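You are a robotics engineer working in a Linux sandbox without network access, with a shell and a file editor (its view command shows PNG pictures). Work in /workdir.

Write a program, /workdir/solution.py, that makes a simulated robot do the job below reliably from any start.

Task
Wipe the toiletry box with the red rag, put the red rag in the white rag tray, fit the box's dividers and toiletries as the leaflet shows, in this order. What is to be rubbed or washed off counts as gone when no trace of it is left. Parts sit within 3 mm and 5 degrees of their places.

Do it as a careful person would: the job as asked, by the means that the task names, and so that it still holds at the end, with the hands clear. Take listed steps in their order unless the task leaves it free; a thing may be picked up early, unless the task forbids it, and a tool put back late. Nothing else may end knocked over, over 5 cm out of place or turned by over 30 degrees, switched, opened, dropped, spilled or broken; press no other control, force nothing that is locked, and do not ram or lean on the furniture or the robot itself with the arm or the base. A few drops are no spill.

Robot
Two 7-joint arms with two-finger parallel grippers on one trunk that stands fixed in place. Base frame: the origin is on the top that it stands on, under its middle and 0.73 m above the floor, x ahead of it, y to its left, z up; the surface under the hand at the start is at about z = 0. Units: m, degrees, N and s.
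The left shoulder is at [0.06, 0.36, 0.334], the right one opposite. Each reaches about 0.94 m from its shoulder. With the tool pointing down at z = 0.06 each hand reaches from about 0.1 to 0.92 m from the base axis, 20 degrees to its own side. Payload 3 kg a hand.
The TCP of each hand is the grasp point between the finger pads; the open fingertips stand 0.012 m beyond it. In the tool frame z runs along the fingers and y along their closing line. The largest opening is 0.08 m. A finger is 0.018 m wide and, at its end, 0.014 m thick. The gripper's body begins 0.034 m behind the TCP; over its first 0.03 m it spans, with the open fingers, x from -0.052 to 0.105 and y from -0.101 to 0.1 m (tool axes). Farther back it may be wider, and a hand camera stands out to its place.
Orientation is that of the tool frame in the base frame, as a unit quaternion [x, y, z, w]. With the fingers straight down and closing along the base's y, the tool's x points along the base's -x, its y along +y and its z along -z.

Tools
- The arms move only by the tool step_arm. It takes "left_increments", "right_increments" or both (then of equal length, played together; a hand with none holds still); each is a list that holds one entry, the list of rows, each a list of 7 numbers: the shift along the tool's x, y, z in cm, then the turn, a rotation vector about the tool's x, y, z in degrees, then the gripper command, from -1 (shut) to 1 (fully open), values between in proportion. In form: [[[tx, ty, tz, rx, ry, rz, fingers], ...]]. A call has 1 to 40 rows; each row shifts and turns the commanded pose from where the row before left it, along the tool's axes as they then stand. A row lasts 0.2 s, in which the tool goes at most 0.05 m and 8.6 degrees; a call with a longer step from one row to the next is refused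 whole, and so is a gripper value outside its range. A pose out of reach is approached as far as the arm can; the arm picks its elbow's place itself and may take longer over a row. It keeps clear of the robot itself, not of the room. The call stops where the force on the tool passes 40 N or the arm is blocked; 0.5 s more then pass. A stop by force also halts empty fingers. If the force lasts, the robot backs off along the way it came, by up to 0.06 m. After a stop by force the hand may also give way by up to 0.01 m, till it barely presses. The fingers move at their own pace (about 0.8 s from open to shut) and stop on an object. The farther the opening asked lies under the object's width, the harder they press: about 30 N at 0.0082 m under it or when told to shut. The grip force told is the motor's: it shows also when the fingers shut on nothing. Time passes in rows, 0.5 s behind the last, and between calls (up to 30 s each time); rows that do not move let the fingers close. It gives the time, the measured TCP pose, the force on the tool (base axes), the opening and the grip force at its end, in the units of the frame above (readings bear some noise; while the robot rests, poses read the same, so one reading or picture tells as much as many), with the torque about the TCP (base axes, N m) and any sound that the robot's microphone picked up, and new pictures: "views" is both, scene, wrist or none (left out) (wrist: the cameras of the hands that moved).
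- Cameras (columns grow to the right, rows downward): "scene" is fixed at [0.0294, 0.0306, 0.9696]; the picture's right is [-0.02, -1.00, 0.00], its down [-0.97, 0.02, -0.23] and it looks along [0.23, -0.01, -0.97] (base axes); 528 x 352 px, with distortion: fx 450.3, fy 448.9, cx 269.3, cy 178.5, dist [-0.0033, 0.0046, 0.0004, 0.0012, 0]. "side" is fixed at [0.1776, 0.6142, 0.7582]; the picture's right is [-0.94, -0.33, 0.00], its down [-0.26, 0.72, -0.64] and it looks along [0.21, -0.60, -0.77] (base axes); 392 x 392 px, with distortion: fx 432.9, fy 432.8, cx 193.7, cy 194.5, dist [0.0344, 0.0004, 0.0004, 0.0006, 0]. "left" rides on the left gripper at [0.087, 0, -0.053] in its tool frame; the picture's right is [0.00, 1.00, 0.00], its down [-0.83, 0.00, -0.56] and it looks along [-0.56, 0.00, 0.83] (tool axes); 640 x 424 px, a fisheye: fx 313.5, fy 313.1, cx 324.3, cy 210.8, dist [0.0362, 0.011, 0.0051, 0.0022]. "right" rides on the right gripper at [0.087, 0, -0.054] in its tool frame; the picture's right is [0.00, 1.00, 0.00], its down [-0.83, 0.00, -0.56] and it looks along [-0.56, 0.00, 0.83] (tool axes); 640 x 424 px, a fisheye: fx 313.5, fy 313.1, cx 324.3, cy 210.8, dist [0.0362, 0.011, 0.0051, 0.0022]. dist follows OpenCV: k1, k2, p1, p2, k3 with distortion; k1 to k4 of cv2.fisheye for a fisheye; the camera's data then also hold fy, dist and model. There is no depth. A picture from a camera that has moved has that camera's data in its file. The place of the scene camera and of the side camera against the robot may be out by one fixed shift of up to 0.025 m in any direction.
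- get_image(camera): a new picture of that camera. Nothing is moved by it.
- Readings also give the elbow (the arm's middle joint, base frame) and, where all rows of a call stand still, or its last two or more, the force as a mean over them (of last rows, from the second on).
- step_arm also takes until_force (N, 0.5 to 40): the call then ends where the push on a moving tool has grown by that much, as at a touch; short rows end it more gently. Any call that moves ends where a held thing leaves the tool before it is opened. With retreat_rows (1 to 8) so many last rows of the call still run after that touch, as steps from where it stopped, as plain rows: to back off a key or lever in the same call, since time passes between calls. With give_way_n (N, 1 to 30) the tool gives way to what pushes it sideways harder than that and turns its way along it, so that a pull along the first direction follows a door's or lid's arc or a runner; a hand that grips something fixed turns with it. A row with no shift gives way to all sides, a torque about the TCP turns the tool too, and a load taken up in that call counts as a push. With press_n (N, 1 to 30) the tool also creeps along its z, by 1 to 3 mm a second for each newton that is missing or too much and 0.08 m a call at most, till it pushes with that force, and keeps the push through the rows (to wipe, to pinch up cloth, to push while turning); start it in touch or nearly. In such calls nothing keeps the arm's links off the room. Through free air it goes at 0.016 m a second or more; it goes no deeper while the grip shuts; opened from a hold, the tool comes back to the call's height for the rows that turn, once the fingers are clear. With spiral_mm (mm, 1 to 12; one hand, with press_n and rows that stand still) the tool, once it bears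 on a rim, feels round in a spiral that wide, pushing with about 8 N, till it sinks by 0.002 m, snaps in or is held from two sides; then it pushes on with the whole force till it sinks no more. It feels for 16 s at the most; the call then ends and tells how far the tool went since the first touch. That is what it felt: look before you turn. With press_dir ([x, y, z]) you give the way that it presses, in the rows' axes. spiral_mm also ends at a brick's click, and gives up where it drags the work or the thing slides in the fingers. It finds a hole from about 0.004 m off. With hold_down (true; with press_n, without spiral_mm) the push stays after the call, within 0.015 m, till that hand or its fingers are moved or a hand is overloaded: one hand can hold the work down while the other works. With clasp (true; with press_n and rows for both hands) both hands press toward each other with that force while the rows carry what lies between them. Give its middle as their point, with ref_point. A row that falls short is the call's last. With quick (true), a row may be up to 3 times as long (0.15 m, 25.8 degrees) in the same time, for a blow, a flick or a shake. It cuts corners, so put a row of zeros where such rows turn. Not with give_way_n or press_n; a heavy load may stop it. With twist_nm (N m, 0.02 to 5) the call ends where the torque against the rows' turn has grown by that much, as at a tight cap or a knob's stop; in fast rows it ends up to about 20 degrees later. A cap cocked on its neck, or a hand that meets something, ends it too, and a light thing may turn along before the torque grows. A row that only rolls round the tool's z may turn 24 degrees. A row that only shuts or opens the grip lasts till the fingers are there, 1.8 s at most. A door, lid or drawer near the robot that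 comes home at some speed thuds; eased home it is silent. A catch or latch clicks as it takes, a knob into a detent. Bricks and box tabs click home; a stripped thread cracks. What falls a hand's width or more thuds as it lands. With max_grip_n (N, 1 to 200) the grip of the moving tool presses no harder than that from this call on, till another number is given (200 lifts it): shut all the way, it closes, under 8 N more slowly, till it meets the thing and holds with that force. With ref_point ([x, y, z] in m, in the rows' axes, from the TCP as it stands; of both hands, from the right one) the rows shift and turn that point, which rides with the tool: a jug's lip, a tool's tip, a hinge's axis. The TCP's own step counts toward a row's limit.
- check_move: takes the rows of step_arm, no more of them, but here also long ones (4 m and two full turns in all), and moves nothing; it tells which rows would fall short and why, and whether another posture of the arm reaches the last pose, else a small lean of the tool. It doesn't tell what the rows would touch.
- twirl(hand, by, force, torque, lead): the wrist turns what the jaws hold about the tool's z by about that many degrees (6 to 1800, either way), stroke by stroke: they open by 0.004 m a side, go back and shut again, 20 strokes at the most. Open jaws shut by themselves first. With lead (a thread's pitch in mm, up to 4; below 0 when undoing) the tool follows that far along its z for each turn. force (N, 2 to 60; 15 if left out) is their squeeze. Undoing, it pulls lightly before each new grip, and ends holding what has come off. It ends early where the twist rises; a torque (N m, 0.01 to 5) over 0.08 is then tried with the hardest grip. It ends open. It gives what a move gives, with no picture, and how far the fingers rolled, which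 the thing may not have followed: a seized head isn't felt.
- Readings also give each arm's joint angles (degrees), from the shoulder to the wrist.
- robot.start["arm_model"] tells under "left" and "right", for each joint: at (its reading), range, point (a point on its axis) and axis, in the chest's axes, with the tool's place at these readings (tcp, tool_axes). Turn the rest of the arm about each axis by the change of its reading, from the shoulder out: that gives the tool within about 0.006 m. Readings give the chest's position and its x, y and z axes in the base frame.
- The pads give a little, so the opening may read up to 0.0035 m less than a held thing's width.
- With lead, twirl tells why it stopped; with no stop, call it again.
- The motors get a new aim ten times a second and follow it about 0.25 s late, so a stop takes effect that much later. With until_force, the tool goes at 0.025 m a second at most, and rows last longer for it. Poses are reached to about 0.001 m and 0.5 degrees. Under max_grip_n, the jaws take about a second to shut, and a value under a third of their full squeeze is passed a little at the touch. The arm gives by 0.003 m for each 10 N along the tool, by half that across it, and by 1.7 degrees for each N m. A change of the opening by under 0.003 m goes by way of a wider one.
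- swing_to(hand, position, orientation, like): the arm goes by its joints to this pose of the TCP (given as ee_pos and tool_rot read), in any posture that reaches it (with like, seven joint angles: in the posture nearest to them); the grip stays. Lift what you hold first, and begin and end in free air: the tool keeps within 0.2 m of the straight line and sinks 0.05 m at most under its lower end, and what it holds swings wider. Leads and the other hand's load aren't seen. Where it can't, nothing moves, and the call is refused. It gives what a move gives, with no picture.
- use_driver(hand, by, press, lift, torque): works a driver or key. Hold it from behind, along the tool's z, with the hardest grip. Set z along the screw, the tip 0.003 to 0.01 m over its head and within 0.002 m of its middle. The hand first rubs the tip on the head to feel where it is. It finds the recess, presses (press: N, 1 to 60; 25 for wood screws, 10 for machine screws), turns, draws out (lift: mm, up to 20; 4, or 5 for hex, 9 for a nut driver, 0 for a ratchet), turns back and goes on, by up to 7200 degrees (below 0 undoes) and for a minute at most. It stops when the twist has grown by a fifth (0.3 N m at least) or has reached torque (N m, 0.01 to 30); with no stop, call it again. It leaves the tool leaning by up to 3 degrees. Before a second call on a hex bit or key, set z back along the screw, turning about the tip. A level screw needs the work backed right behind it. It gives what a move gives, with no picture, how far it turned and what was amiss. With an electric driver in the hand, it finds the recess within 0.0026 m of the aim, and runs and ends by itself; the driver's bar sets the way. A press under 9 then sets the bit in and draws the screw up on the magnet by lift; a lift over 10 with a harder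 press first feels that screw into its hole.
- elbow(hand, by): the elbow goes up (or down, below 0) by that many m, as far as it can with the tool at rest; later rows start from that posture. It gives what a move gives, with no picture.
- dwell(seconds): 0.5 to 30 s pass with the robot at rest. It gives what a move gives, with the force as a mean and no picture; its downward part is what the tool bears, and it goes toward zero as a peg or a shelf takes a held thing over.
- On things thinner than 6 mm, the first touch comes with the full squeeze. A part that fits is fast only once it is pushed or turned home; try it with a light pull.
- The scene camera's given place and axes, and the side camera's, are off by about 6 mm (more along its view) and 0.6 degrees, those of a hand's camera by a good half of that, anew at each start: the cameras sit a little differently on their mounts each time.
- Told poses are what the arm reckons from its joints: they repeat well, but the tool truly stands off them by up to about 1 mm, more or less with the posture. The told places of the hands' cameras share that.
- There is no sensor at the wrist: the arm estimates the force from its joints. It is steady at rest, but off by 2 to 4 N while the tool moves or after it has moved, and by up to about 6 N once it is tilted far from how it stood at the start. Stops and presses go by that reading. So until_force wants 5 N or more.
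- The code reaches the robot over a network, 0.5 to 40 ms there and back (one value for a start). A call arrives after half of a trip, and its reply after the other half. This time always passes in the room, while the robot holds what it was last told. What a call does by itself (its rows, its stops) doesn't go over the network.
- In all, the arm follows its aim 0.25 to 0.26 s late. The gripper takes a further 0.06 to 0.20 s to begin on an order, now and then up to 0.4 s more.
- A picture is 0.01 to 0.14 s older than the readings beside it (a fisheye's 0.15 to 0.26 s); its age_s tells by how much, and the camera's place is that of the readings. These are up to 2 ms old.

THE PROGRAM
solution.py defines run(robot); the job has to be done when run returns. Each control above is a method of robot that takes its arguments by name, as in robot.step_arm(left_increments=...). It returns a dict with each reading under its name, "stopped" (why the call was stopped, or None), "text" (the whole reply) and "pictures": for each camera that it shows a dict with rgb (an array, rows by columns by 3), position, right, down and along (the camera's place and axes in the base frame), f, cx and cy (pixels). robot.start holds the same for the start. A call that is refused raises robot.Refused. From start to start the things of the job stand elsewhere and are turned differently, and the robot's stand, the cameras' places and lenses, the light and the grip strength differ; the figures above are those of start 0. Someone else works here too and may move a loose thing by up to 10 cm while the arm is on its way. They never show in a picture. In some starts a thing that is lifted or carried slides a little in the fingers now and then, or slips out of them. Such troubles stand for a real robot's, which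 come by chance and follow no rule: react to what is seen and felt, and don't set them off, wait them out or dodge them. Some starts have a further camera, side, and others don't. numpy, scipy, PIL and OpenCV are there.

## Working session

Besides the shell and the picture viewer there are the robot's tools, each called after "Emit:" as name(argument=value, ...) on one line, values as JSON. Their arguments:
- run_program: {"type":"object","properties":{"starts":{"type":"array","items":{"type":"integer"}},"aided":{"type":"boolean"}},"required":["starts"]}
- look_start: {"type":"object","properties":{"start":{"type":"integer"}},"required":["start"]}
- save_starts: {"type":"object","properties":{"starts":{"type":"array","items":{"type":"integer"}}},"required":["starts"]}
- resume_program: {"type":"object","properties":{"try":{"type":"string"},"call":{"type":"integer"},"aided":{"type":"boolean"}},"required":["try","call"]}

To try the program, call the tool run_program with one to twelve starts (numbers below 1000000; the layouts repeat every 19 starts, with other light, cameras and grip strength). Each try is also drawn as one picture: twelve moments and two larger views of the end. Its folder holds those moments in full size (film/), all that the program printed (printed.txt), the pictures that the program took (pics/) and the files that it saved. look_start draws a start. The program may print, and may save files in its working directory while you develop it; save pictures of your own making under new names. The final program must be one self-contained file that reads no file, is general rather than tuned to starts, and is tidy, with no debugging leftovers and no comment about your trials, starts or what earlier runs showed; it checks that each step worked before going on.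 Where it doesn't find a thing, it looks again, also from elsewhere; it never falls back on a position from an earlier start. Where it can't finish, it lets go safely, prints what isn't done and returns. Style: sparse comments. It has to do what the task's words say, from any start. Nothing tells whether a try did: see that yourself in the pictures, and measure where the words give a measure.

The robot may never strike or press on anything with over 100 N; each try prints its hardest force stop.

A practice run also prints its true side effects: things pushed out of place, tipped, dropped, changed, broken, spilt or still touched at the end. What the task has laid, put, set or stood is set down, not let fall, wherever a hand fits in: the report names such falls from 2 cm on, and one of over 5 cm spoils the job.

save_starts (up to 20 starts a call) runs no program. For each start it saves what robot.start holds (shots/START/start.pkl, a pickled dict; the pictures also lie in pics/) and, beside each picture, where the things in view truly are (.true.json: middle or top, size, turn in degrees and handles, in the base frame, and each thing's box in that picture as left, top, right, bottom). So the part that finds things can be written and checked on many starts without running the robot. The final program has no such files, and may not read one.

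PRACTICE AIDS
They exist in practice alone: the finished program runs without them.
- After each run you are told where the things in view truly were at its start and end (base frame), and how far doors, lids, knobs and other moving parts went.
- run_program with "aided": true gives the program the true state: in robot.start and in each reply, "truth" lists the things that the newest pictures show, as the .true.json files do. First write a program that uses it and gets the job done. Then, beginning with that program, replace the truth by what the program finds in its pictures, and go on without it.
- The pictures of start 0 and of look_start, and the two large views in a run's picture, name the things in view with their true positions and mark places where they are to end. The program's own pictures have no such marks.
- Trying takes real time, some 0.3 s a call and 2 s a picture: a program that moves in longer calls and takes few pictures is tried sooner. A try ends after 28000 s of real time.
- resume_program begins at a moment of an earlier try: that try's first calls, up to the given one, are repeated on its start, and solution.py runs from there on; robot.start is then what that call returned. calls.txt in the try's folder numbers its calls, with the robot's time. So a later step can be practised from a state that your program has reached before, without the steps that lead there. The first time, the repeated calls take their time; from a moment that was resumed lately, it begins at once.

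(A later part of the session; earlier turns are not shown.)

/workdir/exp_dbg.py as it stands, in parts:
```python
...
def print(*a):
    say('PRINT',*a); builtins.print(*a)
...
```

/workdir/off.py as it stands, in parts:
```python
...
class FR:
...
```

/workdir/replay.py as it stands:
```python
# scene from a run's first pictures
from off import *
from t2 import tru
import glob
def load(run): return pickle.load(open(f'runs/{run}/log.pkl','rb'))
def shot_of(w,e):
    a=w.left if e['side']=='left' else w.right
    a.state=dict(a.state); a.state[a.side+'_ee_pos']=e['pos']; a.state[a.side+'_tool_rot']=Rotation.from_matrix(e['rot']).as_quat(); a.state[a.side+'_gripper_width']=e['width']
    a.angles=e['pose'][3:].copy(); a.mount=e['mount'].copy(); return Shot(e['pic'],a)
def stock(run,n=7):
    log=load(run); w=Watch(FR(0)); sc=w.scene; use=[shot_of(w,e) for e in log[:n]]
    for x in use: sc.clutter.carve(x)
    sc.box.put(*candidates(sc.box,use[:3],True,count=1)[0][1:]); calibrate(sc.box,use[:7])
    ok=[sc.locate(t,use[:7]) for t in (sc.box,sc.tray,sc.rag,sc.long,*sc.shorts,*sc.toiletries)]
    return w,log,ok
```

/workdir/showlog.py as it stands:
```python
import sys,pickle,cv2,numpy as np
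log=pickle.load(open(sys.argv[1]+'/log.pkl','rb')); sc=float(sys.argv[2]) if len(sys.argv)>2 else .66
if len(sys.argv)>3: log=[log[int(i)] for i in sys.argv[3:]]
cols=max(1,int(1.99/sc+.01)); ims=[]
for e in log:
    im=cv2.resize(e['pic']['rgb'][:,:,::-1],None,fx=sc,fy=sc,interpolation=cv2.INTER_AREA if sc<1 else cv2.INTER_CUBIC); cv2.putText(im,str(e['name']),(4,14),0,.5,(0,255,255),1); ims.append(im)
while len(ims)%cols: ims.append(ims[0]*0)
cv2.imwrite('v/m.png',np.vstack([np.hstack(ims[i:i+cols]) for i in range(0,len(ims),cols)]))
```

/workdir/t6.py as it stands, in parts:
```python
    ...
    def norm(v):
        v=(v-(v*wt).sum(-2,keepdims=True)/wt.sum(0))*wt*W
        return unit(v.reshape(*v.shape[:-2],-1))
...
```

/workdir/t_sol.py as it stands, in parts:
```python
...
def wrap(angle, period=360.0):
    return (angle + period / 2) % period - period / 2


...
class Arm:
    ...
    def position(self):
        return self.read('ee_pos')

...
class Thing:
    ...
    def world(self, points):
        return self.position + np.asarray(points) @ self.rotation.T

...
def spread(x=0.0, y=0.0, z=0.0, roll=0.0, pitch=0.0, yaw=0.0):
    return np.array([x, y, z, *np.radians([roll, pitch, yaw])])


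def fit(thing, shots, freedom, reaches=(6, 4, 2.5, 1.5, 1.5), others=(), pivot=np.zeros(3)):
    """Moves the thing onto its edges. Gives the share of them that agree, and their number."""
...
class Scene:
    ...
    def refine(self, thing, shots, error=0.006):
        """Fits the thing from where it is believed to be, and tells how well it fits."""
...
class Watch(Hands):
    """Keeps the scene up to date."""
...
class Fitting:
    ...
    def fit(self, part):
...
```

```bash
cd /workdir; sed -n 102,118p runs/021_start4/trace.txt | cut -c1-180; echo; grep -n -B22 -A3 "slid in the" runs/021_start23/trace.txt | cut -c1-180; echo; grep -n -B10 -A3 "no way to carry" runs/021_start23/trace.txt | cut -c1-240
```

```text
     confirm toiletry box    -> True err [-2.7  0.6 -1.3] yaw -0.6 tilt 0/0
t286 snap 20 sight<feel_in right [236.1 132.3  64.2] [69.4  0.  -0.1] w5.8 HELD first short divider err [-0.7 -2.2 -1.3] yaw 0.4 tilt 7/0
     update  -> False err [-1.1 -3.3 -3.3] yaw 0.4 tilt 7/10 off [ 0.5  0.  -3. ]
t298   play right 2 {'until_force': 6} [399.3 189.6  29.4] F [-1.5  0.9  0.5] w5.8 
t300   play right 3 {'until_force': 14, 'max_grip_n': 6} [400.5 190.   22.8] F [-2.1  1.7  1.8] w5.9 
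t301   play right 1 {'max_grip_n': 200} [400.7 189.9  23. ] F [-1.6  0.8  0.9] w5.8 
     put_away  ->  
PRINT Trying again: the first short divider slid in the fingers
===== first short divider
t308 snap 21 look_at<view right [363.9 210.9 207.4] [150.3  34.    0. ] w19.6 
     confirm first short divider   -> True err [-2.1 -1.3 -0.4] yaw -0.5 tilt 0/0
     locate first short divider   -> True err [-2.1 -1.3 -0.4] yaw -0.5 tilt 0/0
     confirm balm pot   -> True err [-2.5 -1.1 -0.1] yaw -0.0 tilt 0/0
     locate balm pot   -> True err [-2.5 -1.1 -0.1] yaw -0.0 tilt 0/0
t315 snap 22 pick<fit right [394.9 189.7  73.8] [-30.5   0.    0. ] w23.8 
     confirm first short divider  -> True err [-0.9  0.8  2.1] yaw -0.5 tilt 0/0
t318   play right 1 {'until_force': 12} [397.3 193.4  31.6] F [-0.7  0.3  0.5] w23.8 

79-     locate second short divider   -> True err [-1.1  1.5 -0.5] yaw 0.5 tilt 0/0
80-     confirm long divider   -> True err [-1.3  1.8 -0.4] yaw 0.3 tilt 0/0
81-     locate long divider   -> True err [-1.3  1.8 -0.4] yaw 0.3 tilt 0/0
82-     confirm toner bottle   -> True err [-1.5  1.5 -1. ] yaw 0.3 tilt 0/0
83-     locate toner bottle   -> True err [-1.5  1.5 -1. ] yaw 0.3 tilt 0/0
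84-t219 snap 14 pick<fit right [235.3 -50.2  82.4] [ 3.8 10.   0. ] w24.2 
85-     confirm first short divider  -> True err [-1.   2.  -0.4] yaw -0.1 tilt 0/0
86-t222   play right 1 {'until_force': 12} [235.8 -50.1  36.3] F [-1.7 -1.8  1.6] w24.2 
87-t223 snap 15 grasp<pick right [235.8 -50.2  36.3] [ 3.9 10.   0. ] w5.6 HELD first short divider err [-1.  -0.2 -0.4] yaw 0.1 tilt 0/0
88-t228 snap 16 sight<bring right [237.1 130.3 184.3] [68.9  9.9  0. ] w5.6 HELD first short divider err [ 0.2 -0.5 -0.4] yaw -0.2 tilt 0/0
89-     update  -> True err [ 0.2 -0.5 -0.4] yaw -0.2 tilt 0/0 off [-0.  0. -0.]
90-     confirm toiletry box    -> True err [-1.5  0.6 -0.5] yaw -0.2 tilt 0/0
91-t233   play right 2 {'until_force': 10} [234.6 126.9 119.5] F [-2.2 -0.6  1.3] w5.6 
92-t233 snap 17 sight<bring right [234.6 126.9 119.5] [68.8  9.8  0.1] w5.6 HELD first short divider err [-0.3 -0.9 -0.2] yaw -0.2 tilt 0/0
93-     update  -> True err [-0.3 -0.9 -0.2] yaw -0.2 tilt 0/0 off [ 0. -0. -0.]
94-     confirm toiletry box    -> True err [-1.4  0.6 -0.8] yaw -0.1 tilt 0/0
95-t253 snap 18 sight<feel_in right [236.  131.1  70. ] [68.9  9.9  0.1] w5.6 HELD first short divider err [ 0.  -0.7 -0.7] yaw -0.3 tilt 7/1
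96-     update  -> False err [-0.3 -1.5 -0.6] yaw -0.3 tilt 7/8 off [-0. -0. -0.]
97-t266   play right 2 {'until_force': 6} [399.9 190.7  33.2] F [-2.1  1.3  1.9] w5.6 
98-t267   play right 4 {'until_force': 14, 'max_grip_n': 6} [399.9 190.3  24.2] F [-1.4 -0.5  6.8] w5.9 
99-t269   play right 1 {'max_grip_n': 200} [399.9 190.1  24.1] F [-3.   0.5  5.8] w5.6 
100-     put_away  ->  
101:PRINT Trying again: the first short divider slid in the fingers
102-===== first short divider
103-t276 snap 19 look_at<view right [437.1 168.8 207.3] [-30.2  34.    0. ] w19.8 
104-     confirm first short divider   -> True err [-0.3  1.5 -0.1] yaw -0.2 tilt 0/0

276-t601   play right 1 {'until_force': 12} [ 185.5 -227.4  119.3] F [-1.4 -0.9  0.7] w38.7 
277-   check right [ 0.18 -0.23  0.14 63.04 44.    0.  ] [ 0.15  0.21  0.13 -5.97 44.05 -0.28] right hand would fall short: row 7, 8 (row 7: the arm would meet the other arm; short by 0.075 m and 0.0 degrees; another posture of the arm reac
278-   check right [ 0.18 -0.23  0.14 63.04 44.    0.  ] [ 0.15  0.21  0.13 -5.97 44.05 -0.28] right hand would fall short: row 7, 8 (row 7: the arm would meet the other arm; short by 0.075 m and 0.0 degrees; another posture of the arm reac
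279-   check right [ 0.18 -0.23  0.14 63.04 44.    0.  ] [ 0.15  0.21  0.13 -5.97 44.05 -0.28] right hand would fall short: row 7, 8 (row 7: the arm would meet the other arm; short by 0.075 m and 0.0 degrees; another posture of the arm reac
280-   check right [ 0.18 -0.23  0.14 63.04 44.    0.  ] [ 0.15  0.21  0.13 -5.97 44.05 -0.28] right hand would fall short: row 12, 13 (row 12: the arm would meet the other arm; short by 0.075 m and 0.0 degrees; another posture of the arm r
281-   check right [ 0.18 -0.23  0.14 63.04 44.    0.  ] [ 0.15  0.21  0.13 -5.97 44.05 -0.28] right hand would fall short: row 12, 13 (row 12: the arm would meet the other arm; short by 0.075 m and 0.0 degrees; another posture of the arm r
282-   check right [ 0.18 -0.23  0.14 63.04 44.    0.  ] [ 0.15  0.21  0.13 -5.97 44.05 -0.28] right hand would fall short: row 12, 13 (row 12: the arm would meet the other arm; short by 0.075 m and 0.0 degrees; another posture of the arm r
283-t613   play right 2 {'until_force': 8} [ 198.8 -189.5  124.1] F [-0.8  0.9 -0.1] w21.1 
284-t617   play right 4 {'until_force': 6} [ 199.7 -189.8  119.5] F [-2.5 -0.8  1.1] w21.1 stopped in row 4 (right hand): the force on the tool changed by as much as was asked; the 
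285-     put_away  ->  
286:PRINT Trying again: no way to carry the toner bottle with this hold
287-===== toner bottle
288-t629 snap 62 look_at<view left [ 236.9 -168.9  207. ] [29.8 34.   0. ] w53.0 
289-     confirm toner bottle   -> True err [0.2 1.7 0.2] yaw -0.4 tilt 0/0
```

```bash
cd /workdir; grep -n -B16 -A75 "is not home" runs/021_start2/trace.txt | cut -c1-170
```

```text
95-t277 snap 21 grasp<pick right [ 321.5 -189.3   45.6] [-10.2  10.    0. ] w5.8 HELD second short divider err [-0.8  0.6 -0.4] yaw -0.2 tilt 0/0
96-t284 snap 22 sight<bring right [278.2  35.  193.2] [103.6   9.9  -0.2] w5.8 HELD second short divider err [ 0.4 -0.2  0.2] yaw 0.6 tilt 0/0
97-     update  -> True err [ 0.4 -0.2  0.2] yaw 0.6 tilt 0/0 off [-0. -0.  0.]
98-     confirm toiletry box    -> True err [-1.5 -0.5  0.4] yaw -0.4 tilt 0/0
99-t289   play right 2 {'until_force': 10} [277.   35.5 128.9] F [2.7 2.  2.6] w5.8 
100-t289 snap 23 sight<bring right [277.   35.5 128.9] [103.6  10.    0. ] w5.8 HELD second short divider err [ 0.2 -0.8 -0.1] yaw -0.1 tilt 0/0
101-     update  -> True err [ 0.2 -0.8 -0.1] yaw -0.1 tilt 0/0 off [-0. -0.  0.]
102-     confirm toiletry box    -> True err [-1.4  0.1 -0.5] yaw -0.4 tilt 0/0
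103-t309 snap 24 sight<feel_in right [278.5  33.5  76.3] [103.7  10.    0.1] w5.8 HELD second short divider err [-0.4 -0.9  0.3] yaw -0.2 tilt 0/0
104-     update  -> True err [-0.4 -0.9  0.3] yaw -0.2 tilt 0/0 off [-0. -0.  0.]
105-     confirm toiletry box    -> True err [-1.6  0.3 -1.3] yaw -0.3 tilt 0/0
106-t312   play right 1 {'until_force': 12} [278.6  33.8  44.1] F [1.4 2.1 5.1] w5.8 
107-     slide_down   -> True 
108-t319   play right 11 {'until_force': 10} [276.5  34.4  64.4] F [0.6 1.3 5.2] w0.0 stopped in row 9 (right hand): the force on the tool changed by as much as was asked
109-t320   play right 6 {'until_force': 20} [277.   34.6  64.3] F [2.1 1.9 3.7] w0.0 stopped in row 6 (right hand): the force on the tool changed by as much as was asked;
110-     push_home  second short divider -> 0.0023528650585853683 
111:PRINT Trying again: the second short divider is not home
112-===== second short divider
113-t326 snap 25 look_at<view right [266.6  76.  207.2] [103.7  34.    0. ] w0.0 
114-     confirm second short divider   -> True err [-1.3  0.1  1. ] yaw -0.6 tilt 0/0
115-     locate second short divider   -> True err [-1.3  0.1  1. ] yaw -0.6 tilt 0/0
116-     confirm toiletry box   -> True err [-1.  -0.8  0.1] yaw -0.5 tilt 0/0
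117-     locate toiletry box   -> True err [-1.  -0.8  0.1] yaw -0.5 tilt 0/0
118-t328 snap 26 pick<fit right [278.7  33.2  82.1] [103.4  10.    0. ] w24.0 
119-     confirm second short divider  -> True err [-1.5  0.1  0.2] yaw -0.7 tilt 0/0
120-t331   play right 1 {'until_force': 12} [277.7  33.1  35.7] F [2.6 0.9 4. ] w24.0 
121-t334 snap 27 grasp<pick right [277.7  33.3  35.4] [103.3  10.    0. ] w5.8 HELD second short divider err [-0.2  0.   0.2] yaw 0.2 tilt 0/0
122-t338 snap 28 sight<bring right [276.5  33.2 185.5] [103.5  10.    0. ] w5.8 HELD second short divider err [-0.4 -0.1  0.3] yaw -0.4 tilt 0/0
123-     update  -> True err [-0.4 -0.1  0.3] yaw -0.4 tilt 0/0 off [0. 0. 0.]
124-     confirm toiletry box    -> True err [-1.7 -0.3  0. ] yaw 0.5 tilt 0/0
125-t343   play right 2 {'until_force': 10} [275.3  36.1 120.4] F [2.  3.8 2.7] w5.8 
126-t343 snap 29 sight<bring right [275.3  36.1 120.4] [103.5  10.1   0.2] w5.8 HELD second short divider err [-0.6 -0.2  0.2] yaw 0.6 tilt 0/0
127-     update  -> True err [-0.6 -0.2  0.2] yaw 0.6 tilt 0/0 off [-0. -0.  0.]
128-     confirm toiletry box    -> True err [-1.6  0.5 -0.5] yaw 0.5 tilt 0/0
129-t363 snap 30 sight<feel_in right [275.7  33.5  67.6] [103.5  10.1   0.2] w5.8 HELD second short divider err [-0.2  0.2 -0.6] yaw 0.4 tilt 1/0
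130-     update  -> True err [-0.2  0.2 -0.6] yaw 0.4 tilt 1/0 off [0. 0. 0.]
131-     confirm toiletry box    -> True err [-1.9 -0.  -0.2] yaw 0.3 tilt 0/0
132-t366   play right 1 {'until_force': 12} [276.   32.3  35.1] F [1.8 1.  5.4] w5.8 
133-     slide_down   -> True 
134-t373   play right 11 {'until_force': 10} [274.3  32.5  64. ] F [1.  2.9 3.6] w0.0 stopped in row 9 (right hand): the force on the tool changed by as much as was asked
135-     push_home  second short divider -> 0.0007707997747402884 
136-===== long divider
137-   check left [ 0.38  0.5   0.36 10.   15.    0.  ] [   0.27   -0.22    0.21 -190.44   34.      0.  ] left hand would fall short: row 8, 9, 10 (row 8: the arm would m
138-   check left [ 0.38  0.5   0.36 10.   15.    0.  ] [   0.27   -0.22    0.21 -190.44   34.      0.  ] left hand would fall short: row 8, 9, 10 (row 8: the arm would m
139-   check left [ 0.38  0.5   0.36 10.   15.    0.  ] [   0.27   -0.22    0.21 -190.44   34.      0.  ] left hand would fall short: row 8, 9, 10 (row 8: the arm would m
140-   check left [ 0.38  0.5   0.36 10.   15.    0.  ] [   0.27   -0.22    0.21 -190.44   34.      0.  ] left hand would fall short: row 16, 17, 18 (row 16: the arm woul
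141-   check left [ 0.38  0.5   0.36 10.   15.    0.  ] [   0.27   -0.22    0.21 -190.44   34.      0.  ] left hand would fall short: row 16, 17, 18 (row 16: the arm woul
142-   check left [ 0.38  0.5   0.36 10.   15.    0.  ] [   0.27   -0.22    0.21 -190.44   34.      0.  ] left hand would fall short: row 16, 17, 18 (row 16: the arm woul
143-t388 snap 31 look_at<view left [ 291.6 -225.1  217.6] [-190.4   22.     0. ] w80.0 
144-     confirm long divider   -> True err [-0.1  1.9 -0.4] yaw -0.1 tilt 0/0
145-     locate long divider   -> True err [-0.1  1.9 -0.4] yaw -0.1 tilt 0/0
146-     confirm balm pot   -> True err [0.4 0.6 1. ] yaw -0.0 tilt 0/0
147-     locate balm pot   -> True err [0.4 0.6 1. ] yaw -0.0 tilt 0/0
148-t391 snap 32 pick<fit left [ 314.7 -227.9   81.2] [-190.1    0.     0. ] w23.7 
149-     confirm long divider  -> True err [-0.   2.5 -0.7] yaw -0.2 tilt 0/0
150-t393   play left 1 {'until_force': 12} [ 315.4 -227.4   40. ] F [-0.7 -0.1 -0.9] w23.7 
151-t397 snap 33 grasp<pick left [ 315.  -226.6   41.2] [-190.2    0.     0. ] w5.8 HELD long divider err [ 0.1  0.2 -0.7] yaw -0.1 tilt 0/0
152-t403 snap 34 sight<bring left [240.4  25.8 188.5] [-166.7   -0.1    0.2] w5.8 HELD long divider err [-0.4 -0.3 -0.4] yaw 0.3 tilt 0/0
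153-     update  -> True err [-0.4 -0.3 -0.4] yaw 0.3 tilt 0/0 off [ 0. -0.  0.]
154-     confirm toiletry box    -> True err [ 1.   0.6 -0.3] yaw 0.3 tilt 0/0
155-t408   play left 2 {'until_force': 10} [242.3  28.6 124.6] F [-0.3  0.3 -0.1] w5.8 
156-t408 snap 35 sight<bring left [242.3  28.6 124.6] [-166.7   -0.2    0.5] w5.8 HELD long divider err [-0.5 -0.5 -1.3] yaw 0.3 tilt 0/0
157-     update  -> True err [-0.5 -0.5 -1.3] yaw 0.3 tilt 0/0 off [ 0. -0. -0.]
158-     confirm toiletry box    -> True err [ 1.2  1.  -0.4] yaw 0.3 tilt 0/0
159-t436 snap 36 sight<feel_in left [244.3  26.6  72.5] [-166.7   -0.1    0.5] w5.8 HELD long divider err [-0.6 -0.5 -0.4] yaw 0.3 tilt 0/0
160-     update  -> True err [-0.6 -0.5 -0.4] yaw 0.3 tilt 0/0 off [-0.  0. -0.]
161-     confirm toiletry box    -> False err [-1.8 -0.  -0.4] yaw 0.3 tilt 0/0
162-t439   play left 1 {'until_force': 12} [244.2  26.4  49.9] F [ 0.8 -0.4 -0.2] w5.8 
163-     slide_down   -> True 
164-t446   play left 16 {'until_force': 10} [242.7  25.   62.2] F [-1.2 -0.4  1.1] w0.0 stopped in row 15 (left hand): the force on the tool changed by as much as was ask
165-     push_home  long divider -> 0.0004832515847096319 
166-===== balm pot
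167-t459 snap 37 look_at<view right [ 329.4 -273.9  207.1] [90. 34.  0.] w0.0 
168-     confirm balm pot   -> True err [-1.  -1.7  1.6] yaw -0.0 tilt 0/0
169-     locate balm pot   -> True err [-1.  -1.7  1.6] yaw -0.0 tilt 0/0
170-     confirm lotion bottle   -> True err [-0.2 -0.8 -1. ] yaw -0.0 tilt 0/0
171-     locate lotion bottle   -> True err [-0.2 -0.8 -1. ] yaw -0.0 tilt 0/0
172-t461 snap 38 look_at<look_around right [ 459.5 -327.4  237.6] [90. 34.  0.] w0.0 
173-t463 snap 39 look_at<look_around right [ 339.7 -318.2  237.8] [75. 34.  0.] w0.0 
174-t465 snap 40 look_at<look_around right [ 270.7 -331.4  237.1] [60. 34.  0.] w0.0 
175-     look_around balm pot ->  
176-t468 snap 41 pick<fit right [ 328.5 -319.7  100.1] [60. 44.  0.] w64.0 
177-     confirm balm pot  -> True err [-1.2 -1.2  0.8] yaw -0.0 tilt 0/0
178-t470   play right 1 {'until_force': 12} [ 328.7 -318.2   64.9] F [2.8 2.3 2.9] w64.0 
179-t481 snap 42 sight<bring right [237.4  57.8 220.1] [43.3 43.8  0.2] w44.5 HELD balm pot err [-0.9 -1.2  0.2] yaw -0.0 tilt 0/0
180-     confirm toiletry box    -> True err [-1.   0.6 -0.4] yaw 0.4 tilt 0/0
181-t484   play right 2 {'until_force': 10} [236.6  58.8 155.3] F [3.  2.4 0.1] w44.5 
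182-t484 snap 43 sight<bring right [236.6  58.8 155.3] [42.8 43.9 -0.2] w44.5 HELD balm pot err [-0.7 -1.5  0.4] yaw -0.0 tilt 0/0
183-     confirm toiletry box    -> True err [-1.   1.1 -0.3] yaw 0.4 tilt 0/0
184-t488   play right 2 {'until_force': 8} [236.8  58.8  76. ] F [ 3.3  1.2 -0.4] w44.5 
185-t490   play right 4 {'until_force': 6} [236.2  60.   71.8] F [1.9 1.5 1.6] w44.5 stopped in row 3 (right hand): the force on the tool changed by as much as was asked;
186-t494 snap 44 look_at<view right [267.8  86.8 207.2] [42.8 34.   0. ] w58.6 
```

```bash
cd /workdir; cat > t8.py <<'E'
import pickle,sys,glob,numpy as np
for run in sorted(glob.glob(sys.argv[1])):
    log=pickle.load(open(run+'/log.pkl','rb')); last=None; out=[]
    for e in log:
        b=[t for t in e['truth'] or [] if t['name']=='toiletry box']
        if b:
            v=np.r_[np.array(b[0]['centre'][:2])*1e3,b[0]['yaw']]
            if last is None or abs(v-last).max()>1.5:
                if last is not None: out.append('%d:%s(%s) %s'%(e['name'],e['tag'][:12],(e['load'] or '')[:5],(v-last).round().astype(int)))
                last=v
    print(run[5:],' | '.join(out))
E
python3 t8.py 'runs/021*'; sed -n 104,135p runs/021_start23/trace.txt | cut -c1-170
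```

```text
021_start19 24:sight<feel_i(secon) [-2  1  0]
021_start2 19:look_at<view() [-2 -1  1] | 27:grasp<pick(secon) [-2  0  0] | 31:look_at<view() [-2 -1 -1] | 36:sight<feel_i(long ) [3 1 0]
021_start22 25:sight<feel_i(secon) [ 2 -2  0] | 34:sight<feel_i(long ) [1 2 0]
021_start23 18:sight<feel_i(first) [1 2 1] | 24:sight<feel_i(first) [-2  5  0] | 30:sight<feel_i(secon) [-1  3 -1]
021_start24 21:sight<feel_i(first) [0 3 0] | 27:sight<feel_i(secon) [1 2 0] | 33:sight<feel_i(long ) [3 2 0]
021_start25 18:sight<feel_i(first) [-1 -3  0] | 24:sight<feel_i(secon) [-1 -2  0]
021_start27 39:sight<feel_i(first) [ 0 -3  0] | 51:sight<feel_i(long ) [   2   -2 -360]
021_start29 24:sight<feel_i(secon) [0 2 0] | 30:sight<feel_i(long ) [2 0 0]
021_start30 18:sight<feel_i(first) [3 1 0] | 24:sight<feel_i(secon) [2 1 0]
021_start35 24:sight<feel_i(secon) [ 1 -2  0] | 30:sight<feel_i(long ) [ 0 -2  0]
021_start4 18:sight<bring(first) [2 2 1] | 20:sight<feel_i(first) [2 3 0] | 26:sight<feel_i(first) [-3  3  0] | 32:sight<feel_i(secon) [-1  3  0]
021_start5 30:sight<feel_i(long ) [-4 -3  0]
     confirm first short divider   -> True err [-0.3  1.5 -0.1] yaw -0.2 tilt 0/0
     locate first short divider   -> True err [-0.3  1.5 -0.1] yaw -0.2 tilt 0/0
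t278 snap 20 pick<fit right [400.  191.7  74.5] [-30.2   0.    0. ] w23.6 
     confirm first short divider  -> True err [-0.1  1.8  2.5] yaw -0.2 tilt 0/0
t281   play right 1 {'until_force': 12} [400.1 191.9  31.1] F [-2.2 -1.6 -0.3] w23.6 
t284 snap 21 grasp<pick right [401.2 191.6  30.9] [-30.2   0.    0. ] w5.6 HELD first short divider err [-1.2  0.6  2.5] yaw -0.1 tilt 0/0
t291 snap 22 sight<bring right [235.5 130.8 183.4] [68.9  0.4 -0.3] w5.6 HELD first short divider err [-0.5 -1.6  2. ] yaw -0.3 tilt 0/0
     update  -> True err [-0.5 -1.6  2. ] yaw -0.3 tilt 0/0 off [0. 0. 0.]
     confirm toiletry box    -> True err [-2.2  1.6 -0.9] yaw -0.2 tilt 0/0
t295   play right 2 {'until_force': 10} [234.1 131.1 118.6] F [-1.4 -1.1  3.1] w5.6 
t295 snap 23 sight<bring right [234.1 131.1 118.6] [69.8  0.4 -0.2] w5.6 HELD first short divider err [-0.9 -1.3  2.2] yaw 0.1 tilt 0/0
     update  -> True err [-0.9 -1.3  2.2] yaw 0.1 tilt 0/0 off [-0. -0.  0.]
     confirm toiletry box    -> True err [-2.2  1.7 -0. ] yaw -0.2 tilt 0/0
t315 snap 24 sight<feel_in right [236.1 135.   67. ] [69.8  0.4 -0.3] w5.6 HELD first short divider err [-0.8 -1.4  2.6] yaw -0.1 tilt 0/0
     update  -> True err [-0.8 -1.4  2.6] yaw -0.1 tilt 0/0 off [0. 0. 0.]
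     confirm toiletry box    -> False err [-0.2 -3.3 -0. ] yaw -0.2 tilt 0/0
t318   play right 1 {'until_force': 12} [236.5 135.7  36.8] F [-2.7 -0.2  1.8] w5.6 stopped in row 1 (right hand): the force on the tool changed by as much as was asked; 
     slide_down   -> True 
t324   play right 10 {'until_force': 10} [235.9 133.6  62.2] F [-1.  -2.   2.6] w0.0 stopped in row 8 (right hand): the force on the tool changed by as much as was asked;
     push_home  first short divider -> 0.00018651063153216074 
===== second short divider
t329 snap 25 look_at<view right [274.9  -6.7 207.3] [ 4.5 34.   0. ] w0.0 
     confirm second short divider   -> True err [-1.   3.7 -0.8] yaw 0.3 tilt 5/0
     locate second short divider   -> True err [-1.   3.7 -0.8] yaw 0.3 tilt 5/0
     confirm toiletry box   -> True err [-0.3  1.5 -0.4] yaw -0.4 tilt 0/0
     locate toiletry box   -> True err [-0.3  1.5 -0.4] yaw -0.4 tilt 0/0
     confirm long divider   -> True err [-1.4  1.9 -0.8] yaw 0.3 tilt 0/0
     locate long divider   -> True err [-1.4  1.9 -0.8] yaw 0.3 tilt 0/0
     confirm toner bottle   -> True err [-1.6  0.8 -1.4] yaw 0.8 tilt 0/0
     locate toner bottle   -> True err [-1.6  0.8 -1.4] yaw 0.8 tilt 0/0
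t332 snap 26 pick<fit right [232.6  -6.   80.6] [ 4.3 10.   0. ] w23.9 
     confirm second short divider  -> True err [-0.9  3.5 -0.6] yaw -0.3 tilt 5/0
```

```bash
cd /workdir; python3 showlog.py runs/021_start23 1 17 18 && cp v/m.png v/m1.png; python3 showlog.py runs/021_start19 1 28 29 30 31 && cp v/m.png v/m2.png;  python3 showlog.py runs/021_start24 1 42 43 44 45 && cp v/m.png v/m3.png; python3 - <<'E'
import pickle
for r,i in (('021_start19',28),('021_start24',42),('021_start23',18),('021_start4',20)):
    log=pickle.load(open(f'/workdir/runs/{r}/log.pkl','rb'))
    for t in log[i]['truth']:
        if 'divider' in t['name'] and 'upper' not in t['name'] or 'bottle' in t['name']: print(r,t)
E
```

```text
021_start19 {'name': 'short divider', 'centre': [0.196, 0.0, 0.028], 'size': [0.131, 0.006, 0.044], 'yaw': -82.0, 'tilt': 0, 'foot_top_z': [0.006, 0.05]}
021_start19 {'name': 'short divider', 'centre': [0.264, 0.011, 0.028], 'size': [0.131, 0.006, 0.044], 'yaw': 98.0, 'tilt': 0, 'foot_top_z': [0.006, 0.05]}
021_start19 {'name': 'long divider', 'centre': [0.271, -0.242, 0.008], 'size': [0.211, 0.006, 0.044], 'yaw': -7.0, 'tilt': 104, 'foot_top_z': [0.0, 0.017]}
021_start19 {'name': 'toner bottle', 'centre': [0.319, -0.287, 0.069], 'size': [0.035, 0.035, 0.138], 'yaw': 83.0, 'tilt': 0, 'foot_top_z': [0.0, 0.138]}
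021_start19 {'name': 'lotion bottle', 'centre': [0.407, -0.053, 0.055], 'size': [0.038, 0.038, 0.11], 'yaw': 87.0, 'tilt': 0, 'foot_top_z': [0.0, 0.11]}
021_start19 {'name': 'divider holder', 'centre': [0.28, -0.17, 0.01], 'size': [0.1, 0.124, 0.02], 'yaw': -7.0, 'tilt': 0, 'foot_top_z': [0.0, 0.02]}
021_start24 {'name': 'short divider', 'centre': [0.337, 0.129, 0.028], 'size': [0.131, 0.006, 0.044], 'yaw': -69.0, 'tilt': 0, 'foot_top_z': [0.006, 0.05]}
021_start24 {'name': 'short divider', 'centre': [0.401, 0.154, 0.028], 'size': [0.131, 0.006, 0.044], 'yaw': -69.0, 'tilt': 0, 'foot_top_z': [0.006, 0.05]}
021_start24 {'name': 'long divider', 'centre': [0.369, 0.142, 0.028], 'size': [0.211, 0.006, 0.044], 'yaw': 21.0, 'tilt': 0, 'foot_top_z': [0.006, 0.05]}
021_start24 {'name': 'toner bottle', 'centre': [0.48, -0.026, 0.069], 'size': [0.035, 0.035, 0.138], 'yaw': -172.0, 'tilt': 0, 'foot_top_z': [0.0, 0.138]}
021_start24 {'name': 'lotion bottle', 'centre': [0.535, -0.21, 0.019], 'size': [0.038, 0.038, 0.11], 'yaw': 61.0, 'tilt': 90, 'foot_top_z': [-0.007, 0.045]}
021_start24 {'name': 'divider holder', 'centre': [0.357, -0.088, 0.01], 'size': [0.1, 0.124, 0.02], 'yaw': -1.0, 'tilt': 0, 'foot_top_z': [0.0, 0.02]}
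021_start23 {'name': 'short divider', 'centre': [0.234, -0.009, 0.03], 'size': [0.131, 0.006, 0.044], 'yaw': 4.0, 'tilt': 5, 'foot_top_z': [0.008, 0.052]}
021_start23 {'name': 'short divider', 'centre': [0.236, 0.132, 0.064], 'size': [0.131, 0.006, 0.044], 'yaw': 69.0, 'tilt': 7, 'foot_top_z': [0.034, 0.094]}
021_start23 {'name': 'long divider', 'centre': [0.24, -0.091, 0.03], 'size': [0.211, 0.006, 0.044], 'yaw': 4.0, 'tilt': 0, 'foot_top_z': [0.008, 0.052]}
021_start23 {'name': 'toner bottle', 'centre': [0.187, -0.229, 0.069], 'size': [0.035, 0.035, 0.138], 'yaw': 48.0, 'tilt': 0, 'foot_top_z': [0.0, 0.138]}
021_start23 {'name': 'lotion bottle', 'centre': [0.396, -0.194, 0.055], 'size': [0.038, 0.038, 0.11], 'yaw': 121.0, 'tilt': 0, 'foot_top_z': [0.0, 0.11]}
021_start23 {'name': 'divider holder', 'centre': [0.237, -0.051, 0.01], 'size': [0.1, 0.124, 0.02], 'yaw': 4.0, 'tilt': 0, 'foot_top_z': [0.0, 0.02]}
021_start4 {'name': 'short divider', 'centre': [0.237, 0.135, 0.064], 'size': [0.131, 0.006, 0.044], 'yaw': 69.0, 'tilt': 7, 'foot_top_z': [0.034, 0.094]}
021_start4 {'name': 'short divider', 'centre': [0.237, -0.05, 0.03], 'size': [0.131, 0.006, 0.044], 'yaw': 4.0, 'tilt': 0, 'foot_top_z': [0.008, 0.052]}
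021_start4 {'name': 'long divider', 'centre': [0.24, -0.09, 0.03], 'size': [0.211, 0.006, 0.044], 'yaw': 4.0, 'tilt': 0, 'foot_top_z': [0.008, 0.052]}
021_start4 {'name': 'toner bottle', 'centre': [0.187, -0.229, 0.069], 'size': [0.035, 0.035, 0.138], 'yaw': 48.0, 'tilt': 0, 'foot_top_z': [0.0, 0.138]}
021_start4 {'name': 'lotion bottle', 'centre': [0.396, -0.194, 0.055], 'size': [0.038, 0.038, 0.11], 'yaw': 121.0, 'tilt': 0, 'foot_top_z': [0.0, 0.11]}
021_start4 {'name': 'divider holder', 'centre': [0.237, -0.05, 0.01], 'size': [0.1, 0.124, 0.02], 'yaw': 4.0, 'tilt': 0, 'foot_top_z': [0.0, 0.02]}
```

View /workdir/v/m1.png

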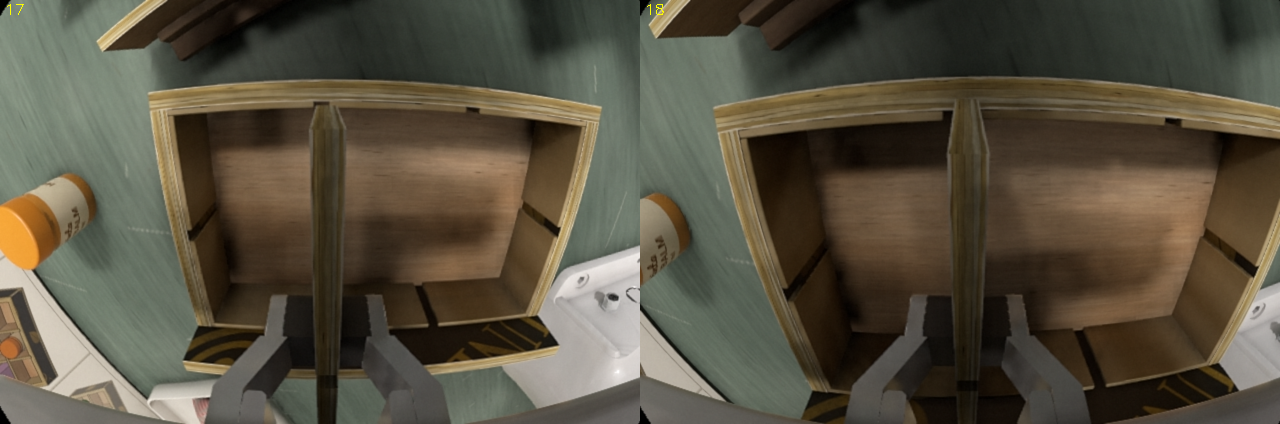

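View /workdir/v/m2.png

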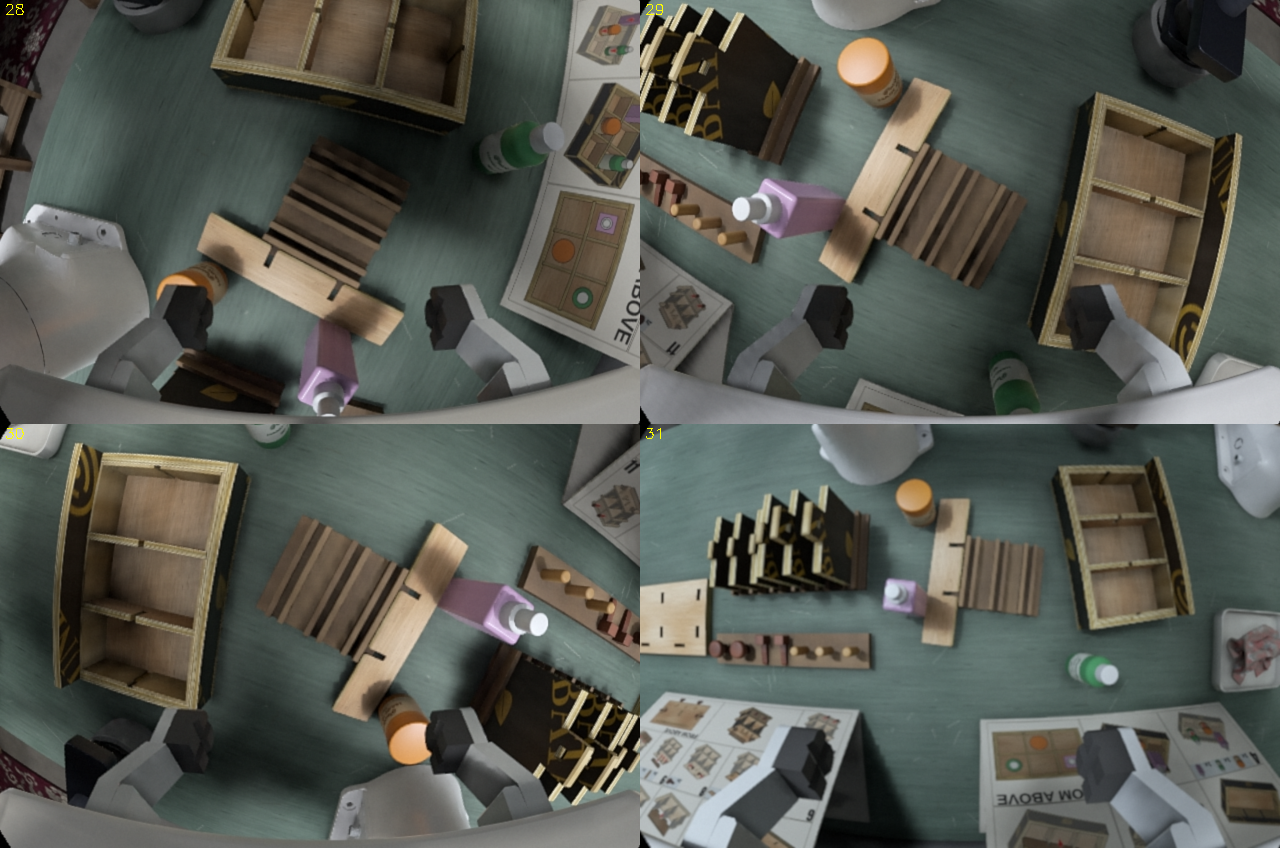

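View /workdir/v/m3.png

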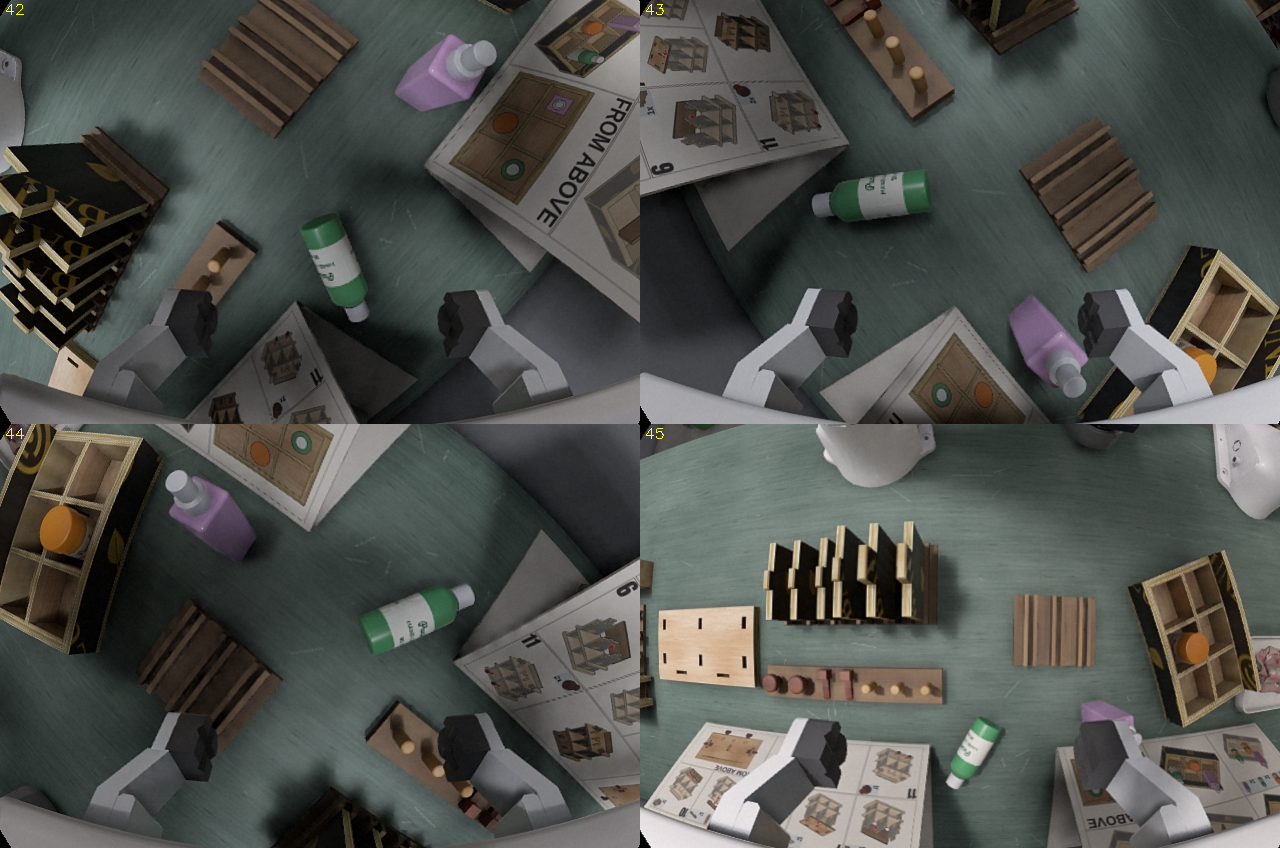

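```bash
cd /workdir; cat > t9.py <<'E'
from replay import *
rows=[]
for run in sorted(glob.glob('runs/02[01]_*')):
    log=load(run[5:]); w=Watch(FR(0)); sc=w.scene; names={t.name:t for t in sc.parts}
    for i,e in enumerate(log):
        if not (e['tag'].startswith('grasp') and e['load'] and 'divider' in e['load']): continue
        nxt=[x for x in log[i+1:i+3] if x['tag'].startswith('sight<bring')]
        if len(nxt)<2: continue
        p=names[e['load']]; out=[]
        for x in (e,nxt[1]):
            sh=shot_of(w,x); p.position,p.rotation=x['belief'][p.name]; p0=p.position.copy(); y0=p.yaw; r0=p.rotation
            q=fit(p,[sh],spread(0,.003,.0004,0,0,.5),(14,8,4,2.5,1.5))
            out+=[(p.position-p0)@sh.tool[:,1]*1e3,wrap(p.yaw-y0),q[0]]
        x=nxt[1]; box=sc.box; box.position,box.rotation=x['belief'][box.name]; sc.refine(box,[sh],.0015)
        tb=[t for t in x['truth'] if t['name']=='toiletry box'][0]
        td=min([t for t in x['truth'] if t['name'] in p.name],key=lambda t:np.linalg.norm(np.array(t['centre'])-p0))
        eb=(cen:=box.world(Z*.04)-tb['centre'])@sh.tool[:,1]*1e3; ed=(p0+r0[:,2]*.022-td['centre'])@sh.tool[:,1]*1e3
        rows.append([*out,eb,ed]); print(run[5:],i,e['side'][0],np.round(rows[-1],2),flush=True)
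r=np.array(rows); np.save('v/lat.npy',r)
for k in (0,3): print(np.polyfit(r[:,k],r[:,6]-r[:,7],1),np.std(r[:,6]-r[:,7]),np.std(r[:,6]-r[:,7]-r[:,k]))
E
python3 t9.py | cut -c1-100 | tail -75
```

```text
021_start19 15 l [ 1.47  0.3   0.74 -0.41  0.19  0.45 -1.36 -0.16]
021_start19 21 l [-0.95 -0.4   0.73 -1.33 -0.15  0.29 -1.45 -0.8 ]
021_start2 15 r [-0.   -0.07  0.75  0.95 -0.11  0.8   2.16  0.03]
021_start2 21 r [0.56 0.13 0.75 1.59 0.07 0.88 1.49 0.04]
021_start2 27 r [ 1.19  0.01  0.55  1.03 -0.09  0.8   1.53  0.67]
021_start2 33 l [-1.91  0.04  1.   -1.64  0.19  0.78 -0.56  0.41]
021_start22 16 l [ 0.69  0.13  1.    0.88 -0.07  0.91  1.27  0.25]
021_start22 22 l [ 1.19  0.05  0.87  1.22 -0.02  0.8   1.61 -0.  ]
021_start22 31 l [-0.1   0.1   1.    1.68  0.08  0.89  1.28  0.01]
021_start23 15 r [ 1.94 -0.12  0.81  2.3  -0.05  0.52  1.57 -0.05]
021_start23 21 r [ 1.51  0.    0.64  1.25 -0.21  0.25  2.7   0.35]
021_start23 27 r [ 1.79 -0.11  0.83  2.19 -0.41  0.48  2.21 -0.36]
021_start23 33 r [ 1.65 -0.09  1.    1.73 -0.11  0.74  1.28 -0.11]
021_start24 18 l [ 1.02 -0.22  0.89  1.3  -0.05  0.38  1.    0.14]
021_start24 24 l [1.02 0.05 0.68 0.99 0.18 0.43 0.82 0.3 ]
021_start24 30 l [-1.73 -0.22  0.8  -1.32 -0.06  0.63 -1.17  0.11]
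021_start25 15 r [1.68 0.27 0.8  0.78 0.38 0.32 0.68 0.4 ]
021_start25 21 r [ 1.19 -0.15  0.98 -0.07  0.02  0.5   0.22  0.8 ]
021_start25 27 r [-0.31 -0.07  1.   -0.63 -0.05  1.   -0.37 -0.35]
021_start27 36 l [-1.81 -0.05  0.5   0.09 -0.27  0.4  -0.3  -0.03]
021_start27 42 l [-1.94  0.25  0.71 -0.31 -0.11  0.5  -0.02  0.44]
021_start27 48 l [-1.5   0.16  1.   -1.72  0.2   1.   -2.04 -0.61]
021_start29 15 l [-1.13 -0.24  0.51 -0.   -0.29  0.38  0.48  0.34]
021_start29 21 r [ 1.7   0.05  0.77 -0.16 -0.32  0.39  0.05 -0.67]
021_start29 27 r [ 1.77 -0.13  0.76  1.97 -0.08  0.7   0.78  0.03]
021_start30 15 l [-0.72  0.21  0.68  0.84 -0.11  0.32  0.82 -0.31]
021_start30 21 l [ 0.95  0.03  0.82  0.48 -0.19  0.71  1.51  0.75]
021_start30 27 l [-1.35 -0.04  1.    0.58 -0.05  0.89 -1.01 -0.47]
021_start35 15 l [ 1.24  0.11  0.76  1.23 -0.07  0.46  0.67 -0.16]
021_start35 21 r [ 0.96 -0.07  0.88  0.83 -0.49  0.53  0.44 -0.42]
021_start35 27 l [ 1.29  0.06  1.    0.7   0.37  0.39 -0.37 -0.8 ]
021_start4 15 r [ 1.65 -0.14  0.52  3.22  0.76  0.28  2.32  0.1 ]
021_start4 23 r [ 0.53 -0.49  0.67 -1.21 -0.12  0.26  3.02  0.6 ]
021_start4 29 r [ 0.96 -0.28  0.51  3.05 -0.06  0.33  2.65  0.32]
021_start4 35 r [ 1.07 -0.29  1.    0.98  0.09  0.75  0.02 -0.11]
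021_start5 15 l [-1.09  0.21  0.53 -1.43 -0.38  0.19 -0.97  0.61]
021_start5 21 l [-0.86  0.36  0.5  -0.98  0.1   0.35 -0.66  0.33]
021_start5 27 l [-0.98  0.11  1.   -0.83  0.01  1.    0.07  0.88]
[0.59  0.326] 1.1728918975201572 1.04602745487256
[0.715 0.149] 1.1728918975201572 0.8293916655715154
```

```bash
cd /workdir; cat > t10.py <<'E'
from replay import *
log=load('021_start24'); ims=[]
for e in log:
    p=e['pic']; d=(np.array(p['position'])-e['pos'])@e['rot']; fr=np.array([p['right'],p['down'],p['along']])@e['rot']
    if e['side']=='left' and e['name']>12 and e['name']<36: print(e['name'],e['tag'][:14],e['pose'][3:].round(0),(d*1e3).round(2),fr[0].round(4),fr[2].round(4))
for i in (18,20,24,26,30,32):
    ims.append(cv2.resize(log[i]['pic']['rgb'][:,270:380,::-1],None,fx=2,fy=2,interpolation=cv2.INTER_CUBIC))
cv2.imwrite('v/m.png',np.hstack(ims))
E
python3 t10.py
```

```text
13 look_at<view [-30.  34.   0.] [ 85.75   1.67 -51.9 ] [0.    1.    0.002] [-0.563 -0.002  0.827]
15 look_at<view [-180.   10.    0.] [ 87.    -1.16 -51.64] [0. 1. 0.] [-0.564  0.     0.826]
16 look_at<view [-2. 34.  0.] [ 84.92   1.22 -52.32] [0.001 1.    0.   ] [-0.562  0.     0.827]
17 pick<fit [-1. 10.  0.] [ 85.72   1.3  -52.24] [ 0.001  1.    -0.001] [-0.561  0.001  0.828]
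18 grasp<pick [-2. 10.  0.] [ 85.47   1.3  -51.97] [ 0.001  1.    -0.   ] [-0.561  0.001  0.828]
19 sight<bring [-69.  10.  -0.] [ 87.36   1.35 -51.59] [-0.001  1.     0.002] [-0.562 -0.002  0.827]
20 sight<bring [-69.  10.  -0.] [ 87.04   1.46 -51.94] [-0.     1.     0.001] [-0.561 -0.001  0.828]
21 sight<feel_in [-69.  10.  -0.] [ 87.24   1.03 -51.75] [0.001 1.    0.001] [-0.561 -0.     0.828]
22 look_at<view [-2. 34.  0.] [ 85.18   1.18 -52.87] [ 0.001  1.    -0.001] [-0.561  0.001  0.828]
23 pick<fit [-2. 10.  0.] [ 85.58   1.38 -51.96] [-0.001  1.    -0.   ] [-0.561 -0.     0.828]
24 grasp<pick [-2. 10.  0.] [ 85.65   1.16 -51.94] [0.002 1.    0.   ] [-0.561  0.001  0.828]
25 sight<bring [-69.  10.  -0.] [ 87.45   1.29 -51.68] [0.    1.    0.003] [-0.562 -0.002  0.827]
26 sight<bring [-69.  10.  -0.] [ 87.27   0.84 -51.89] [0.002 1.    0.   ] [-0.562  0.001  0.827]
27 sight<feel_in [-69.  10.  -0.] [ 87.6    1.19 -51.78] [0.001 1.    0.002] [-0.563 -0.001  0.827]
28 look_at<view [-182.   34.    0.] [ 86.53  -1.22 -51.56] [0.    1.    0.002] [-0.564 -0.001  0.826]
29 pick<fit [-181.    0.    0.] [ 87.22  -1.11 -51.98] [ 0.002  1.    -0.   ] [-0.562  0.001  0.827]
30 grasp<pick [-182.    0.    0.] [ 87.4   -1.43 -52.05] [ 0.001  1.    -0.001] [-0.563  0.002  0.827]
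31 sight<bring [-159.    0.   -0.] [ 87.59  -0.71 -52.06] [0.001 1.    0.001] [-0.564 -0.001  0.826]
32 sight<bring [-159.    0.   -0.] [ 88.01  -0.97 -51.76] [0.001 1.    0.001] [-0.564 -0.     0.826]
33 sight<feel_in [-159.    0.   -0.] [ 87.77  -0.8  -51.66] [0.001 1.    0.002] [-0.563 -0.001  0.826]
34 look_at<view [-75.  34.   0.] [ 86.32   1.01 -51.68] [0.    1.    0.002] [-0.562 -0.001  0.827]
35 pick<fit [-90.   0.   0.] [ 87.6    0.65 -51.9 ] [0.002 1.    0.001] [-0.563  0.     0.827]
```

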